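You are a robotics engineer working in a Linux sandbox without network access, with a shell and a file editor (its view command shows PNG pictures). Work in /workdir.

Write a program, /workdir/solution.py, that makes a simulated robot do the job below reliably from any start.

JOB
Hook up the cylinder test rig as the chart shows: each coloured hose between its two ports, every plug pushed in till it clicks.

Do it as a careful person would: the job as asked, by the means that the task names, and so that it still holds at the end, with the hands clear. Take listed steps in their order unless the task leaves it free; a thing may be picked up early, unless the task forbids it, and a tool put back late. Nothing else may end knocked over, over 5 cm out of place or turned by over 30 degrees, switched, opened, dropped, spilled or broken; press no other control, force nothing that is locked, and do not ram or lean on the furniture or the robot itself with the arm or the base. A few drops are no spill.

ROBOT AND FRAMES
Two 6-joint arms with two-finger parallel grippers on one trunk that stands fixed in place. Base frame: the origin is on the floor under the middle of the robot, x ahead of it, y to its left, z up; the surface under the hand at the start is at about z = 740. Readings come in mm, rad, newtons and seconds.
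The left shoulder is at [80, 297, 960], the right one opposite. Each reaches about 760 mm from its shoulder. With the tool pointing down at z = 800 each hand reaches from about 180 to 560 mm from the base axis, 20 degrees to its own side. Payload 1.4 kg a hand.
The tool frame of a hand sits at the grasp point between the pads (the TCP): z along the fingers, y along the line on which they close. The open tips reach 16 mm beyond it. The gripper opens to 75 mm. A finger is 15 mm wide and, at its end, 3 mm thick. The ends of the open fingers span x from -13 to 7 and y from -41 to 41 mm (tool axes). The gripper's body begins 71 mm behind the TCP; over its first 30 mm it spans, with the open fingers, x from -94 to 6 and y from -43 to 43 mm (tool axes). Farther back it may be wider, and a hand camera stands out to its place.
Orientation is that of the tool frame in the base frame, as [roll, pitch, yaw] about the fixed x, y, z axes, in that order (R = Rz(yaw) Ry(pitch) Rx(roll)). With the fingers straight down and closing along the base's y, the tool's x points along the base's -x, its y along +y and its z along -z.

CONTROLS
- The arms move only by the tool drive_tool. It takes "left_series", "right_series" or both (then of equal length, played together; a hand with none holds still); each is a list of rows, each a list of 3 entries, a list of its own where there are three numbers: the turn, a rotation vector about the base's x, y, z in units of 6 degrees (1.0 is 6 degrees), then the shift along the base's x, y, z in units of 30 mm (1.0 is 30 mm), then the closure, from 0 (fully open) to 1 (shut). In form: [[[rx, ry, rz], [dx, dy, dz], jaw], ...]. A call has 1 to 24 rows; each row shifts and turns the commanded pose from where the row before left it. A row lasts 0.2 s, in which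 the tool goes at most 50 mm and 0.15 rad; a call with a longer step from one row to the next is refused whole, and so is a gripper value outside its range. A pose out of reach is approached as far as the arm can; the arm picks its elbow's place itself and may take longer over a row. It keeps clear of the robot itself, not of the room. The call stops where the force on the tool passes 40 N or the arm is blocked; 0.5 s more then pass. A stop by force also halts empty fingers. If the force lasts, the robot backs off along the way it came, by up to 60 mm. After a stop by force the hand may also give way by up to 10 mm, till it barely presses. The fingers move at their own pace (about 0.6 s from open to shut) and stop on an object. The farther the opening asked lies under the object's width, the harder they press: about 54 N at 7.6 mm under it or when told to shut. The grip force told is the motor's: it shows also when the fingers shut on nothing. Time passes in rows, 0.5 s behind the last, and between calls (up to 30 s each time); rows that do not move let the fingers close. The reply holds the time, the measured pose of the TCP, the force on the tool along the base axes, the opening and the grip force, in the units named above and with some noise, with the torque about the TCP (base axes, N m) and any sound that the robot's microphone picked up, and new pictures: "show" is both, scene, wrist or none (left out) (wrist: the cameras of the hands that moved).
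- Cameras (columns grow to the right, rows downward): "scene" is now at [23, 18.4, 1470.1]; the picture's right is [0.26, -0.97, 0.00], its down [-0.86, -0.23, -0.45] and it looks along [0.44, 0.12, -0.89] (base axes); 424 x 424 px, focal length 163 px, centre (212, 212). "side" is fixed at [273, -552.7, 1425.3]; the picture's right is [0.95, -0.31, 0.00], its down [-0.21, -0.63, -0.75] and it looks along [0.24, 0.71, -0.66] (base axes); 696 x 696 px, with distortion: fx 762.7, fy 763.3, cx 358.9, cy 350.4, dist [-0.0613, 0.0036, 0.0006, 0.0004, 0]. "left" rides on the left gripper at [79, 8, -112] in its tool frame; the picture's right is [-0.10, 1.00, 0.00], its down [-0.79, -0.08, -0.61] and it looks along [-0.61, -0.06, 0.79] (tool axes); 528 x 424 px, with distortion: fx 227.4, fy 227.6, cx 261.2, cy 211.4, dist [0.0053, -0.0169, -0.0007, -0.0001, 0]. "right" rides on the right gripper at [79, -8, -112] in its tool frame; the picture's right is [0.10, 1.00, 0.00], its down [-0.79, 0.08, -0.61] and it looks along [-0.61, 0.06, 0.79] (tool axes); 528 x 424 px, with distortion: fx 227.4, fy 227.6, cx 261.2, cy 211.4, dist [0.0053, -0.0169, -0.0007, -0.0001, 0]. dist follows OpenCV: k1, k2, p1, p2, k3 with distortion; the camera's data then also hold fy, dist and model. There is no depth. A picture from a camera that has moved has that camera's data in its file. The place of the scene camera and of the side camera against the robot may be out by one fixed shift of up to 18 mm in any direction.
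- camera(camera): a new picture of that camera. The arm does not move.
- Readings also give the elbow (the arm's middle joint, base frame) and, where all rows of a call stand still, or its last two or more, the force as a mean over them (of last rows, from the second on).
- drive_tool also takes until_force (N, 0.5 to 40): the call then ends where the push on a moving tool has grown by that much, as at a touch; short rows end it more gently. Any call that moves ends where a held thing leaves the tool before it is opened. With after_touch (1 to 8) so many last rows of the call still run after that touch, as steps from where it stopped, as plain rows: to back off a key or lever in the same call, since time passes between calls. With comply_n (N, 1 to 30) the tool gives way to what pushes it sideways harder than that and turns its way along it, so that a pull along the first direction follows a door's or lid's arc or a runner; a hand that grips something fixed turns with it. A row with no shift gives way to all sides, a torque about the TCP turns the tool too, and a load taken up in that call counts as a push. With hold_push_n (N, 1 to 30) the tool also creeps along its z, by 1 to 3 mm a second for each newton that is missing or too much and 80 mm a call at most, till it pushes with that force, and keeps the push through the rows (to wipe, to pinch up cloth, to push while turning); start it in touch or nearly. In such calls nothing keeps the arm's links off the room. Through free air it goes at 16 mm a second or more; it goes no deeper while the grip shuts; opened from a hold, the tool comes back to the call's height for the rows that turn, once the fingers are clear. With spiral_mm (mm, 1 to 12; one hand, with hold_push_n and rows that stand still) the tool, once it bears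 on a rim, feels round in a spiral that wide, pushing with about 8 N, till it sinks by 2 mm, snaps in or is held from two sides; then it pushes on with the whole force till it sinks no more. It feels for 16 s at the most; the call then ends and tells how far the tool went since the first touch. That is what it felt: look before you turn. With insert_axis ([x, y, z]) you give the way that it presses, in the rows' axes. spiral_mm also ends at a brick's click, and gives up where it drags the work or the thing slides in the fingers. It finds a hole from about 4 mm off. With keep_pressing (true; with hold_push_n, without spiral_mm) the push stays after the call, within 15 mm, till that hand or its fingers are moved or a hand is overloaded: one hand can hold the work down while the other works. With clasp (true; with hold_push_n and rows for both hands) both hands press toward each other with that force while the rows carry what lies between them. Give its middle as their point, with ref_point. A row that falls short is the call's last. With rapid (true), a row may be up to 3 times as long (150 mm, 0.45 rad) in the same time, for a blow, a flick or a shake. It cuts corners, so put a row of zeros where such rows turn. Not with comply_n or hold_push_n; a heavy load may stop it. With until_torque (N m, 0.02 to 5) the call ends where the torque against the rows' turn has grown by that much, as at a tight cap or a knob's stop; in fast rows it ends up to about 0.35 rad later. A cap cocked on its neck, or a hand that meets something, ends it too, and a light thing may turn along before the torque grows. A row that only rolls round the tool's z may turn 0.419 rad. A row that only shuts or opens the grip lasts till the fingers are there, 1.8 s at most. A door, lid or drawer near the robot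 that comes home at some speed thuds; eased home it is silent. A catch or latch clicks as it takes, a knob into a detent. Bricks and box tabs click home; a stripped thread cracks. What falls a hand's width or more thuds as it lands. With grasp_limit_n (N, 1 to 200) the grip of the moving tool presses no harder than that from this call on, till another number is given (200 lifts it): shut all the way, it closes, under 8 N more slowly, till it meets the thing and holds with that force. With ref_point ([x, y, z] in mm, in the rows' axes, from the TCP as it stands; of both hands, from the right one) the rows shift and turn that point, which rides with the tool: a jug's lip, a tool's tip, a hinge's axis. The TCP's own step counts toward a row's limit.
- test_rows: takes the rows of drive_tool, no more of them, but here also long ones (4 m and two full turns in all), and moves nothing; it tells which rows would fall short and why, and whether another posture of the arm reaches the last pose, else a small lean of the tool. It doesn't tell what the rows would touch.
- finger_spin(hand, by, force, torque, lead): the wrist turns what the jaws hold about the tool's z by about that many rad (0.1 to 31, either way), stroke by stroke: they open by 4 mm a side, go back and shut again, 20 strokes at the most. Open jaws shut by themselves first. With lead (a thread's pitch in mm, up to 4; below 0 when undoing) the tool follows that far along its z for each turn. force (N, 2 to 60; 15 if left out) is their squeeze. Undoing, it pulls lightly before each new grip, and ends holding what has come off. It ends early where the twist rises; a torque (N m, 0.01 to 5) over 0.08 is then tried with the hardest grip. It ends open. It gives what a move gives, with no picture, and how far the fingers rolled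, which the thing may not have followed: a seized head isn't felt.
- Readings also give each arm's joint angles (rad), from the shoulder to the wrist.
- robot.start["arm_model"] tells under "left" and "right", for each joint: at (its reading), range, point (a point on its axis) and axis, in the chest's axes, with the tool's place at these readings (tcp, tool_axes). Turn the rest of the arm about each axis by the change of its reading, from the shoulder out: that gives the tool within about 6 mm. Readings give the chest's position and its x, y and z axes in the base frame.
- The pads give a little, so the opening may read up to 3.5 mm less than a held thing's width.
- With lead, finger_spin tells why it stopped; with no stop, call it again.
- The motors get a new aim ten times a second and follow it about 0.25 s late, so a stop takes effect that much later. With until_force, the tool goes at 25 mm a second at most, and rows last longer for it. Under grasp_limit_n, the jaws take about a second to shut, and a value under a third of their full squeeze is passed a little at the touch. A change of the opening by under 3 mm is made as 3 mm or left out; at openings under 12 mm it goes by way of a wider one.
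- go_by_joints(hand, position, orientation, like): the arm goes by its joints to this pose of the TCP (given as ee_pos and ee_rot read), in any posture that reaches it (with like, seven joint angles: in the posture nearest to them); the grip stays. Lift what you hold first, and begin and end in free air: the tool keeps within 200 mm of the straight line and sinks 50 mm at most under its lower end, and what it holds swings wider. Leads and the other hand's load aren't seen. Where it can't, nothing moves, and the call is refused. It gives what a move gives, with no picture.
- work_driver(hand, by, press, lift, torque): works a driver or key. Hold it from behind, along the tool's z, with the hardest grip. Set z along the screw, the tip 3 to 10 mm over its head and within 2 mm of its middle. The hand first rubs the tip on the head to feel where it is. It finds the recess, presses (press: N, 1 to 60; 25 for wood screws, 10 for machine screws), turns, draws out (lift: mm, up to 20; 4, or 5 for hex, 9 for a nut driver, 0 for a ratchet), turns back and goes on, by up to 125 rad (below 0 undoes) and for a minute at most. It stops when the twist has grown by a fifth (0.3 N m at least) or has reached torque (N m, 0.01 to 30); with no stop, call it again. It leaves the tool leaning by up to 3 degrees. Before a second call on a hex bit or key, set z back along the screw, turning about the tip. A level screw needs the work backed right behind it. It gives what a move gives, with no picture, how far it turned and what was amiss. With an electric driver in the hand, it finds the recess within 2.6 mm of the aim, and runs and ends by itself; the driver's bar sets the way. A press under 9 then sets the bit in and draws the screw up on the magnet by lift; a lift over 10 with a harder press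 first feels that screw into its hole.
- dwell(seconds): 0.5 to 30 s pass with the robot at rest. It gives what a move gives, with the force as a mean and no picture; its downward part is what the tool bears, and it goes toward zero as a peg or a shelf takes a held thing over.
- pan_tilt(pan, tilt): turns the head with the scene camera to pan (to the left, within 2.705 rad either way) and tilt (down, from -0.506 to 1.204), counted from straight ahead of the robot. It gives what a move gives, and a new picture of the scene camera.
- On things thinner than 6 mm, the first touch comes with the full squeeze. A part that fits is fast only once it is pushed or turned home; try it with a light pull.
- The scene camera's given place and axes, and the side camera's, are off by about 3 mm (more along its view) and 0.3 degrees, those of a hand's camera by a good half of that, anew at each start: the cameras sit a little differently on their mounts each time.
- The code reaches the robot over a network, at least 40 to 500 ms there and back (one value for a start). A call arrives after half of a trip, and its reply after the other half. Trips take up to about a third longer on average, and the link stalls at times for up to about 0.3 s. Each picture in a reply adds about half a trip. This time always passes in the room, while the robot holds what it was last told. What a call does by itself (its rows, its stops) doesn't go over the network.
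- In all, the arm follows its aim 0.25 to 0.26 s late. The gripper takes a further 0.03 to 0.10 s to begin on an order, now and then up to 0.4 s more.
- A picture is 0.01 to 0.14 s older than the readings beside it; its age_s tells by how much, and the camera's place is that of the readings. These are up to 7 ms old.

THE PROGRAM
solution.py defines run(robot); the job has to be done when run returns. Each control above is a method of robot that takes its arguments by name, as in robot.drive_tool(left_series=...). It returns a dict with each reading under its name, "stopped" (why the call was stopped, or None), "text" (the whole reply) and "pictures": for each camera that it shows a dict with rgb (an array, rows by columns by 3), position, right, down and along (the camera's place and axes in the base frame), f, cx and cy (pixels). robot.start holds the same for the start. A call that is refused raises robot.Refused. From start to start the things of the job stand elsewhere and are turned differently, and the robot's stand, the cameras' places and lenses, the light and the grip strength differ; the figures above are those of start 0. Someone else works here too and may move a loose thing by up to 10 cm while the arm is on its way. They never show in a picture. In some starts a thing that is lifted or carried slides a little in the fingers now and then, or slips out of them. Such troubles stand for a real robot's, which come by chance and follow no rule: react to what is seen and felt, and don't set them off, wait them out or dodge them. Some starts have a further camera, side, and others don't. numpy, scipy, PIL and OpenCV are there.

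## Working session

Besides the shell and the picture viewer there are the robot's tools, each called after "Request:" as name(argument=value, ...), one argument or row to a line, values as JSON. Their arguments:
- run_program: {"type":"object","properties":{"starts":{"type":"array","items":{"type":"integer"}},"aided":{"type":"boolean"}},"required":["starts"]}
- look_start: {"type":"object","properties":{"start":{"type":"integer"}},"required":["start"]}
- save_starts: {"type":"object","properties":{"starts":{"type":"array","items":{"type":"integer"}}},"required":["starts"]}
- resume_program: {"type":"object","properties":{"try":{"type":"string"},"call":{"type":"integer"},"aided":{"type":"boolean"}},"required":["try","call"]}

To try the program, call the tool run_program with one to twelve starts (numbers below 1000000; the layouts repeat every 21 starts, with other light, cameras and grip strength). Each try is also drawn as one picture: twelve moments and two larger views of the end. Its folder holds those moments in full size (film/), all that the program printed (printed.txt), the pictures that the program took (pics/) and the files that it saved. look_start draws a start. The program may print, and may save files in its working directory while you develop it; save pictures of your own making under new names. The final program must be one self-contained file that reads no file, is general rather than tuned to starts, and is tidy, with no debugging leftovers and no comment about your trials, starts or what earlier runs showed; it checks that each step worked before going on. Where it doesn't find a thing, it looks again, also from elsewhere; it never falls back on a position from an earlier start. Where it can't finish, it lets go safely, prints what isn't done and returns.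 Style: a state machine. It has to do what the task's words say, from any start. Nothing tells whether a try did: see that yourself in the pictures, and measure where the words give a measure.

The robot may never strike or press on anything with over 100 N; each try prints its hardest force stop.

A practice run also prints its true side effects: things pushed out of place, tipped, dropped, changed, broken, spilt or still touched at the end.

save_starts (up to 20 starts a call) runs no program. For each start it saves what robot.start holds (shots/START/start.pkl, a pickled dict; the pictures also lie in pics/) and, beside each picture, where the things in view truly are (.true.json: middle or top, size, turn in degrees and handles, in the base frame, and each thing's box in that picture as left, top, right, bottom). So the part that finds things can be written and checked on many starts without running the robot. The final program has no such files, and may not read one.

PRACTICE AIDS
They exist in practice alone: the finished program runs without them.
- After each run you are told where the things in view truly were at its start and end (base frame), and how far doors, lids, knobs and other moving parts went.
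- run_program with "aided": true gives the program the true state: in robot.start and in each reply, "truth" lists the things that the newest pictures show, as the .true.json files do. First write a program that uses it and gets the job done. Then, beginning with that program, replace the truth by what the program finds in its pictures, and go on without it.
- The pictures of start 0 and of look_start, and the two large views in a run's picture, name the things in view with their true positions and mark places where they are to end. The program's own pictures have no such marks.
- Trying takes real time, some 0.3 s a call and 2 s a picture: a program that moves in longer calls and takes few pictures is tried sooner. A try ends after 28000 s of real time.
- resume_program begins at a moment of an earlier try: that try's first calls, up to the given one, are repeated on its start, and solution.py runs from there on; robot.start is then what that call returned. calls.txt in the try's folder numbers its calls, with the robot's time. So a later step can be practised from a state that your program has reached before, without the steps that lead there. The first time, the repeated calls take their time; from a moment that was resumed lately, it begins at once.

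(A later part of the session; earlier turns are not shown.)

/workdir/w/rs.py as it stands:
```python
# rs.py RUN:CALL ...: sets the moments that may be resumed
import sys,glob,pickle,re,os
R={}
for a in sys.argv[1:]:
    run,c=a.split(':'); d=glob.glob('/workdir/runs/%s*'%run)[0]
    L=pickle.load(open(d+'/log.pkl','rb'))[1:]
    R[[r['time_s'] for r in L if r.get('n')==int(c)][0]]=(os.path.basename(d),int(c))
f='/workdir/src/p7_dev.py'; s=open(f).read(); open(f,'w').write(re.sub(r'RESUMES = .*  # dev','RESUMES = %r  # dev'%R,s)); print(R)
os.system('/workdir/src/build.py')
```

```bash
cd /workdir; cat src/p3_hoses.py
```

```text
# ---------------------------------------------------------------- hoses and plugs in the pictures

HOSE_RADIUS, SLEEVE_RADIUS, SLEEVE_HALF, TIP = 3.0, 7.5, 11.0, 25.0    # TIP: from the middle of the sleeve
SEATED_X = PORT_X - SLEEVE_HALF
TAPE_Y = (320.0, -308.0)    # the yellow lines that bound the work place
CELL = 2.0
TABLE = np.stack(np.meshgrid(np.arange(-370, 5, CELL), np.arange(-430, 430, CELL), [3.5], indexing='ij'), -1)[:, :, 0]


def colour_maps(rgb):
    """For each hose colour, how much each pixel looks like it; the wood of the table sets the white balance."""
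    level = np.log(cv2.GaussianBlur(rgb, (0, 0), 0.6) + 4)
    rg, gb = level[..., 0] - level[..., 1], level[..., 1] - level[..., 2]
    wood = (rg > 0.03) & (rg < 0.4) & (gb > 0.2) & (gb < 0.6) & (rgb[..., 0] > 80)
    if wood.sum() > 5000:
        rg = rg + np.float32(np.clip(0.23 - np.median(rg[wood]), -0.1, 0.2))
        gb = gb + np.float32(np.clip(0.40 - np.median(gb[wood]), -0.15, 0.15))
    lit = ramp(rgb.max(2), 12, 24)
    return {'red': lit * ramp(rg, 0.5, 0.8) * ramp(gb, 0.9, 0.7),
            'yellow': lit * ramp(rg, -0.1, 0.0) * ramp(gb, 0.58, 0.85) * ramp(rg - 0.12 * gb, 0.27, 0.19),
            'green': lit * ramp(rg, 0.05, -0.3) * ramp(gb, 0.22, 0.35),
            'blue': lit * ramp(gb, 0.1, -0.2) * ramp(gb - 0.7 * rg, -0.07, -0.15)}


def top_view(views, colour, surface):
    """A colour map of a surface as from above, each place taken mostly from the view that shows it best."""
    weights = [view.shows(surface) * (300 / norm(surface - view.place)) ** 12 for view in views]
    seen = sum(weight * sample(view.colours[colour], view.pixels(surface)) for weight, view in zip(weights, views))
    is_tape = (np.abs(surface[..., 1:2] - TAPE_Y).min(-1) < 13) & (colour == 'yellow')
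    return np.float32(seen / (sum(weights) + 1e-9) * ~is_tape)


def trace(colour_map, surface):
    """The longest line of colour in a top view, bridging short gaps, or None."""
    colour = cv2.GaussianBlur(colour_map, (0, 0), 1.0)
    cost = (1 + 0.3 * ramp(colour, 1.0, 0.4) + 6 * ramp(colour, 0.3, 0.1)).ravel()
    cells, places = np.arange(colour.size).reshape(colour.shape), TABLE.reshape(-1, 3)
    inner = cells[2:-2, 2:-2].ravel()
    steps = [a * cells.shape[1] + b for a, b in ((0, 1), (1, 0), (1, 1), (1, -1), (1, 2), (2, 1), (1, -2), (2, -1))]
    starts, ends = np.tile(inner, len(steps)), np.concatenate([inner + step for step in steps])
    graph = coo_matrix((norm(places[starts] - places[ends]) * (cost[starts] + cost[ends]) / 2, (starts, ends)),
                       (colour.size, colour.size)).tocsr()
    end = ((colour > 0.3) * cv2.GaussianBlur(np.minimum(colour, 0.5), (0, 0), 20)).argmax()
    for _ in range(2):
        way, previous = dijkstra(graph, directed=False, indices=end, return_predecessors=True)
        end = (5 * norm(places - places[end]) - way).argmax()
    path = [end]
    while previous[path[-1]] >= 0:
        path.append(previous[path[-1]])
    return resample(surface.reshape(-1, 3)[path], 3.0) if len(path) > 25 else None


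def spot_on(line, index, reach=4):
    """The point of a line with its direction there: x, y, z, yaw, tilt."""
    near = line[max(index - reach, 0):index + reach + 1]
    return np.r_[near.mean(0), yaw_of(near[-1] - near[0]), 0]


def plug_at_end(line):
    """The middle of the sleeve at the last end of a line, and the way its plug points."""
    yaw = yaw_of(line[-11:].mean(0) - line[-20:-12].mean(0))
    return np.r_[line[-11:].mean(0)[:2] - 2 * heading(yaw)[:2], SLEEVE_RADIUS, yaw, 0]


def find_hose(view, colour, spot):
    """The place of the hose beside this spot, or None."""
    shifts, turns = (a.ravel() for a in np.meshgrid(np.arange(-20, 20.1, 0.5), np.arange(-32, 33, 4) * DEG))
    middles, yaws = spot[:3] + shifts[:, None] * heading(spot[3] + np.pi / 2), spot[3] + turns
    points = (middles[:, None, None] + np.arange(-15, 16, 3)[:, None, None] * heading(yaws)[:, None, None]
              + np.arange(-4, 4.1)[:, None] * heading(yaws + np.pi / 2)[:, None, None])
    scores = sample(view.colours[colour], view.pixels(points)).mean(1) @ [0.4, 0.7, 0.9, 1, 1, 1, 0.9, 0.7, 0.4] / 7
    best = (scores - (shifts / 60) ** 2).argmax()
    return np.r_[middles[best], yaws[best], 0] if scores[best] > 0.35 else None


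def plug_axes(plug):
    return Rotation.from_euler('ZY', [plug[3], -plug[4]]).as_matrix()


def plug_scores(view, colour, middles, yaws):
    """How well level plugs at these places, pointing these ways, explain the picture."""
    ahead, sight = heading(yaws), middles - view.place
    aside, facing = np.cross(ahead, sight), np.abs((ahead * sight).sum(1))
    cap, aside = SLEEVE_RADIUS * facing / norm(aside), aside / norm(aside)[:, None]

    def share(along, across, past_cap, prior=0.0):
        along = np.array(along) + past_cap * np.sign(along) * cap[:, None]
        pixels = view.pixels(middles[:, None] + along[..., None] * ahead[:, None]
                             + np.array(across)[:, None] * aside[:, None])
        free = sample(view.free, pixels)
        return ((sample(view.colours[colour], pixels) * free).sum(1) + prior) / (free.sum(1) + 0.5 + prior)

    return (0.8 * share([-8, -8, -8, 0, 0, 0, 8, 8, 8], [-5, 0, 5] * 3, 0) + 0.2 * share([-8, 8], [0, 0], 0.7)
            - 0.7 * share([-9, 0, 9] * 2, [-10.5] * 3 + [10.5] * 3, 0)
            - 0.5 * share([15, 15, 15, 21, 27], [-5, 0, 5, 0, 0], 1, 0.3)
            - 0.5 * share([-15, -15, -22, -22], [-7, 7, -7.5, 7.5], 0.7)
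            + 0.4 * share([-26, -31, -36, -42], [0] * 4, 0, 0.3))


def find_plug(view, colour, plug, within):
    """The plug that lies on the table near this one, or None."""
    for reach, swing, count in ((within, 40 * DEG, int(within / 1.5) + 1), (3, 10 * DEG, 5)):
        shifts = np.linspace(-reach, reach, count)
        tried = plug[:4] + np.stack(np.meshgrid(shifts, shifts, 0, np.linspace(-swing, swing, 9)), -1).reshape(-1, 4)
        scores = plug_scores(view, colour, tried[:, :3], tried[:, 3])
        plug = np.r_[tried[scores.argmax()], 0]
    plug, quality = fit_plug(view, colour, plug, np.diag(np.array([8, 8, 1.0, 0.2, 0.03]) ** -2))
    say('   plug', colour, deg(plug), 'score %.2f quality %.2f' % (scores.max(), quality))  # dev
    return plug if scores.max() > 0.6 and quality > 0.3 else None


def sleeve_outline(view, plug, count=64):
    """Points on the outline of a sleeve in the plug's own frame, their pixels and the outward normals there."""
    rims = np.vstack([np.c_[np.full(36, end), SLEEVE_RADIUS * circle(36)] for end in (-SLEEVE_HALF, SLEEVE_HALF)])
    pixels = view.pixels(plug[:3] + rims @ plug_axes(plug).T)
    hull = cv2.convexHull(pixels.astype(np.float32), returnPoints=False).ravel()
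    ring = np.c_[rims, pixels][np.r_[hull, hull[0]]]
    run = np.r_[0, np.cumsum(norm(np.diff(ring[:, 3:], axis=0)))]
    marks = (np.arange(count) + 0.5) * run[-1] / count
    before, at, after = (np.stack([np.interp((marks + shift) % run[-1], run, column) for column in ring.T], 1)
                         for shift in (-0.5, 0, 0.5))
    normals = (after - before)[:, [4, 3]] * [1, -1]
    normals *= np.sign(((at[:, 3:] - at[:, 3:].mean(0)) * normals).sum()) / norm(normals)[:, None]
    return at[:, :3], at[:, 3:], normals


def find_sleeve_edges(view, colour, plug, reach):
    """Outline points of a sleeve, the pixels at which its colour ends, and the normals there."""
    points, pixels, normals = sleeve_outline(view, plug)
    steps = np.arange(-reach - 2, reach + 2.01, 0.5)
    across = pixels[:, None] + steps[:, None] * normals[:, None]
    profile, coloured = sample(view.soft, across), sample(view.colours[colour], across)
    contrast, fall, steps = norm(profile[:, 6:-2] - profile[:, 2:-6]), coloured[:, :-8] - coloured[:, 8:], steps[4:-4]
    best = (contrast * np.clip(fall, 0, 0.6) * np.exp(-0.5 * (steps / reach) ** 2)).argmax(1)
    rows = np.arange(len(points))
    for _ in range(2):
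        best = np.clip(best, 1, len(steps) - 2)
        best = best + np.argmax([contrast[rows, best + k] for k in (-1, 0, 1)], 0) - 1
    best = np.clip(best, 1, len(steps) - 2)
    found = pixels + (steps[best] + 0.5 * peak_offset(contrast, best))[:, None] * normals
    good = (fall[rows, best] > 0.35) & (contrast[rows, best] > 0.1)
    return points[good], found[good], normals[good]


def fit_plug(view, colour, guess, certainty, reaches=(4, 3, 2, 2)):
    """Moves a plug till its sleeve fits the picture; also gives the share of its outline that does."""
    plug = guess.copy()
    for reach in reaches:
        points, pixels, normals = find_sleeve_edges(view, colour, plug, reach)

        def misses(tried):
            return ((view.pixels(tried[:3] + points @ plug_axes(tried).T) - pixels) * normals).sum(1)

        for _ in range(3):
            miss = misses(plug)
            slope = np.stack([(misses(plug + step) - miss) / 0.01 for step in 0.01 * np.eye(5)], 1)
            weights = 1 / (1 + (miss / (0.4 * reach)) ** 2) ** 2
            plug = plug - np.linalg.solve(slope.T @ (slope * weights[:, None]) + certainty,
                                          slope.T @ (weights * miss) + certainty @ (plug - guess))
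    return plug, weights.sum() / 64


def gap_at(view, colour, port, least_quality):
    """How far a sleeve stands off the nut of its port; endless if it is not seen there."""
    seat = PORTS[port] - [SLEEVE_HALF, 0, 0]
    certainty = np.diag(np.array([6.0, 0.8, 0.4, 0.02, 0.02]) ** -2)
    fits = [fit_plug(view, colour, np.r_[seat - [off, 0, 0], 0, 0], certainty) for off in (0, 5, 10)]
    plug, quality = max(fits, key=lambda fit: fit[1])
    say('   gap', port, '%.1f' % (seat - plug[:3])[0], plug[1:3] - seat[1:], 'q %.2f' % quality, 'all', np.array([[seat[0] - p[0], 10 * q] for p, q in fits]).ravel(), 'drift', view.drift)  # dev
    return seat[0] - plug[0] if quality > least_quality else np.inf


@dataclass(eq=False)
class Hose:
    """One hose of the chart, and what is known of it."""
    colour: str
    ports: tuple                # in the order in which they are plugged
    side: int                   # of the arm that plugs it: 1 left, -1 right
    length: float               # between the middles of its sleeves
    slant: float                # from straight out of its first port: friction still holds its free end there
    sliding_slant: float        # the same while that end slides, as it does when the first plug is put in
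    line: np.ndarray = None     # from its first plug to its second
    hidden: np.ndarray = None   # the points of its line on which something lies
    plugs: list = None
    seated: int = 0
    missed_at: tuple = ()       # the places where taking it has failed, since it was last taken
    swung_from: tuple = ()      # the places where its free end lay before each swing
    steps: int = 0              # spent on it since the last plug went in

    def seat(self, which=0):
        """The middle of the sleeve of a plug that is home."""
        return np.array([SEATED_X, PORT_Y[self.ports[which]], PORT_Z])

    def locate(self, views):
        """Finds the hose and its plugs in pictures from above; from a port, it slopes down to the table."""
        slope = (1 + np.cos(np.pi * ramp(norm((TABLE - self.seat())[..., :2]), 0, 260))) / 2
        surface = TABLE + self.seated * slope[..., None] * (PORT_Z - TABLE[0, 0, 2]) * UP
        colour_map = top_view(views, self.colour, surface)
        line = self.line = trace(colour_map, surface)
        if line is None:
            return
        if np.diff(norm(line[[0, -1]] - self.seat()) if self.seated else -self.side * line[[0, -1], 1]) < 0:
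            line = line[::-1]
        self.hidden = line[sample(colour_map, (line - TABLE[0, 0])[:, [1, 0]] / CELL) < 0.3]
        if self.seated:
            line = resample(np.vstack([self.seat(), line[norm(line - self.seat()).argmin() + 8:]]), 3.0)

        def fitted_at_end(toward):
            rough = plug_at_end(toward)
            nearest = max(views, key=lambda view: view.shows(rough[:3]) / norm(rough[:3] - view.place))
            return find_plug(nearest, self.colour, rough, 12)

        plugs = [np.r_[self.seat(), 0, 0] if self.seated else fitted_at_end(line[::-1]), fitted_at_end(line)]
        missing = self.length + 17 * (2 - self.seated) - 3.0 * len(line)
        if missing > 15 * (2 - self.seated):    # the robot's platform or a loop hides one end
            end = 1 if self.seated else min((0, 1), key=lambda k: (plugs[k] is not None, line[-k, 0]))
            toward = line[::2 * end - 1]
            beyond = toward[-1] + missing * heading(spot_on(toward, len(toward) - 9, 8)[3])
            line, plugs[end] = resample(np.vstack([toward, beyond]), 3.0)[::2 * end - 1], None
        self.line = line
        self.plugs = [plug_at_end(line[::2 * end - 1]) if plug is None else plug for end, plug in enumerate(plugs)]

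    def found(self):
        return self.line is not None and 3.0 * len(self.line) < self.length + 90

    def covers(self, other):
        return other is not self and len(other.hidden) > 0 and gaps(other.hidden, self.line).min() < 4

    def track(self):
        """Its places on the table: the first plug's tip and sleeve, the hose, the second plug's sleeve and tip."""
        first, second = (flat(plug) + np.exp(1j * plug[3]) * np.array([TIP, 0]) for plug in self.plugs)
        return np.r_[first, flat(self.line[np.linspace(12, len(self.line) - 13, 26).astype(int)]), second[::-1]]

    def slant_of(self, way):
        return np.angle(-way) * self.side

    def slants(self):
        """The slants at which its free end may be laid."""
        return self.slant + np.arange(0, -22, -3) * DEG

    def landing(self, slant):
        """Where its second plug lies, and the way it points, when the first is home and it is bent to this slant."""
        way = -np.exp(1j * self.side * slant)
        return flat(self.seat()) + (self.length * (1 - slant ** 2 / 10) - 5) * way, -np.exp(1.55j * self.side * slant)

    def arch(self, slant):
        """Its line from its first port to its second plug at this slant: a beam that is bent at its end."""
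        run = np.arange(0, self.length, 3.0)
        bend = 1.6 * slant * (1 - ramp(run, self.length, 20) ** 2)
        line = self.seat() - 3.0 * np.cumsum(heading(self.side * bend), 0)
        line[:, 2] = HOSE_RADIUS + (PORT_Z - HOSE_RADIUS) * (1 + np.cos(np.pi * ramp(run, 0, 220))) / 2
        return line

    def loop(self):
        """Its line when both plugs are home: a U that sags toward its tip."""
        share = ramp(np.arange(0, self.length, 3.0), 20, self.length - 20)
        bends = np.pi * share - np.linspace(-1, 1, 200)[:, None] * np.sin(2 * np.pi * share)
        lines = self.seat() - 3.0 * np.cumsum(heading(self.side * bends), 1)
        return lines[norm(lines[:, -1] - self.seat(1)).argmin()] - 10 * np.sin(np.pi * share)[:, None] * UP

    def balls(self):
        """Points along the hose with its radius there, which is more where it is not known well."""
        if self.seated == 2:
            return np.c_[self.line, 7 + 6 * ramp(self.line[:, 0], -50, -140)]
        inner = self.line[9 * (1 - self.seated):-9]
        balls = [np.c_[inner, HOSE_RADIUS + 7 * ramp(inner[:, 2], 4, 15)]]
        for plug in self.plugs:
            along = np.arange(-18, 23, 2.5)
            radii = np.where(np.abs(along) < 7, SLEEVE_RADIUS, np.where(np.abs(along) < 10, 6, HOSE_RADIUS))
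            balls.append(np.c_[plug[:3] + along[:, None] * heading(plug[3]), radii])
        return np.vstack(balls)


def chart():
    """The hoses as the chart shows them, in the order in which they are plugged."""
    return [Hose('green', ('1', 'B'), -1, 308, 47 * DEG, 34 * DEG),
            Hose('yellow', ('OUT', 'P'), 1, 308, 47 * DEG, 34 * DEG),
            Hose('blue', ('2', 'A'), -1, 438, 70 * DEG, 66 * DEG),
            Hose('red', ('AIR', 'IN'), 1, 308, 47 * DEG, 34 * DEG)]
```

```bash
cd /workdir/w; cat sv.py; python3 sv.py 045 100 300 3 1 2>&1 | tail -3
```

```text
# sv.py run [first last cols k]: top views of the surveys
from s1 import *
run=sys.argv[1]; arms,V=load(run+'*'); ims=[]; idx=[i for i,v in enumerate(V) if 'survey' in v.reply]
a,b=(int(sys.argv[2]),int(sys.argv[3])) if len(sys.argv)>3 else (0,99); cols=int(sys.argv[4]) if len(sys.argv)>4 else 4; k=float(sys.argv[5]) if len(sys.argv)>5 else 0.9
for n,i in list(enumerate(idx))[a:b]:
    im=0; tot=1e-9
    for v in V[i-1:i+1]:
        w=v.shows(TABLE)*(300/norm(TABLE-v.place))**12; im=im+w[...,None]*sample(v.rgb,v.pixels(TABLE)); tot=tot+w
    im=cv2.resize(np.clip((im/tot[...,None])[...,::-1],0,255).astype(np.uint8),None,fx=k,fy=k,interpolation=cv2.INTER_CUBIC)
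    px=lambda p:(((p[...,:2]-TABLE[0,0,:2])/CELL+.5)*k)[...,::-1].astype(np.int32)
    for c,s,l,pl in V[i].reply['survey']:
        if l is not None:
            for p in l[::6]: im[tuple(np.clip(px(p)[::-1],0,np.array(im.shape[:2])-1))]=255
            if s<2:
                for p in pl[s:]: cv2.circle(im,tuple(map(int,px(p[:3]))),int(8*k),BGR[c],1)
    im=im[::-1,::-1].copy(); cv2.putText(im,'%d c%d'%(n,V[i].reply['n']),(3,im.shape[0]-4),0,.45,(255,255,255)); ims.append(im)
print(len(idx)); grid(ims,cols)
    d=r['view']; a=arms[d['h']]; a.read(r); a.fit=d['fit']; rgb=r['pictures'][a.name]['rgb'] if 'pictures' in r else cv2.imread(pics[k])[...,::-1].copy()
                                                                                                                                ~~~~^^^
IndexError: list index out of range
```

```bash
cd /workdir/w; cat s1.py | head -30; ls ../runs/045*/pics | head -5; ls ../runs/045*/pics | wc -l; python3 sv.py 044_start84004 3 11 4 1.0 2>&1 | tail -3
```

```text
from off import *
import time
BGR={'red':(0,0,255),'yellow':(0,255,255),'green':(0,255,0),'blue':(255,128,0)}
def draw(V,lines=None,k=1.5):
    maps=top_view(V); im=0; tot=1e-9
    for v in V:
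        w=v.shows(TABLE)*(300/norm(TABLE-v.place))**12; im=im+w[...,None]*sample(v.rgb,v.pixels(TABLE)); tot=tot+w
    im=(im/tot[...,None])[...,::-1]*0.8
    im=cv2.resize(np.clip(im,0,255).astype(np.uint8),None,fx=k,fy=k); L={}
    px=lambda p:(((p[...,:2]-TABLE[0,0,:2])/CELL+.5)*k)[...,::-1].astype(np.int32)
    for c in maps:
        l=trace(maps[c]); L[c]=l
        if l is not None:
            cv2.polylines(im,[px(l)],False,(255,255,255),1)
            for e in (l,l[::-1]):
                p=plug_at_end(e); cv2.circle(im,tuple(map(int,px(p[:3]))),9,BGR[c],1); cv2.line(im,tuple(map(int,px(p[:3]))),tuple(map(int,px(p[:3]+30*heading(p[3])))),BGR[c],1)
    return im[::-1,::-1].copy(),L
if __name__=='__main__':
    ims=[]
    for n in (2,3,4,5,7,8,9,10,16):
        arms,V=load('016_start%d'%n); V=[v for v in V if v.tcp[2]>175]; t=time.time(); im,L=draw(V); ims.append(im)
        print(n,len(V),'%.1fs'%(time.time()-t),' '.join('%s%d %s'%(c[0],len(l)*3,' '.join(str((plug_at_end(e)[:2]+2*heading(plug_at_end(e)[3])[:2]+ORI[n]).round().astype(int)) for e in (l,l[::-1]))) for c,l in L.items() if l is not None))
    grid(ims,3)
143_right.json
143_right.png
145_right.json
145_right.png
147_left.json
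56
46
```

View /workdir/w/v.png

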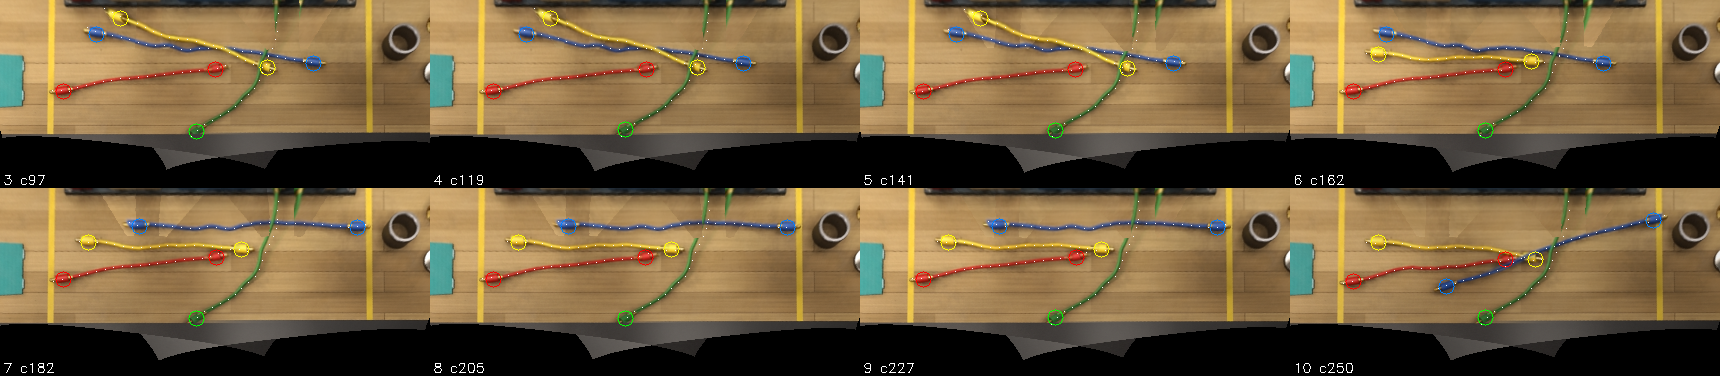

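```bash
cd /workdir/w; sed -i 's/n > 300/n > 1600/' ../src/p7_dev.py; python3 rs.py; grep -n "UNTIL =" ../solution.py; cp -r ../src ../old/src_047
```

```text
{}
1672:UNTIL = lambda job, n: n > 1600  # dev
```

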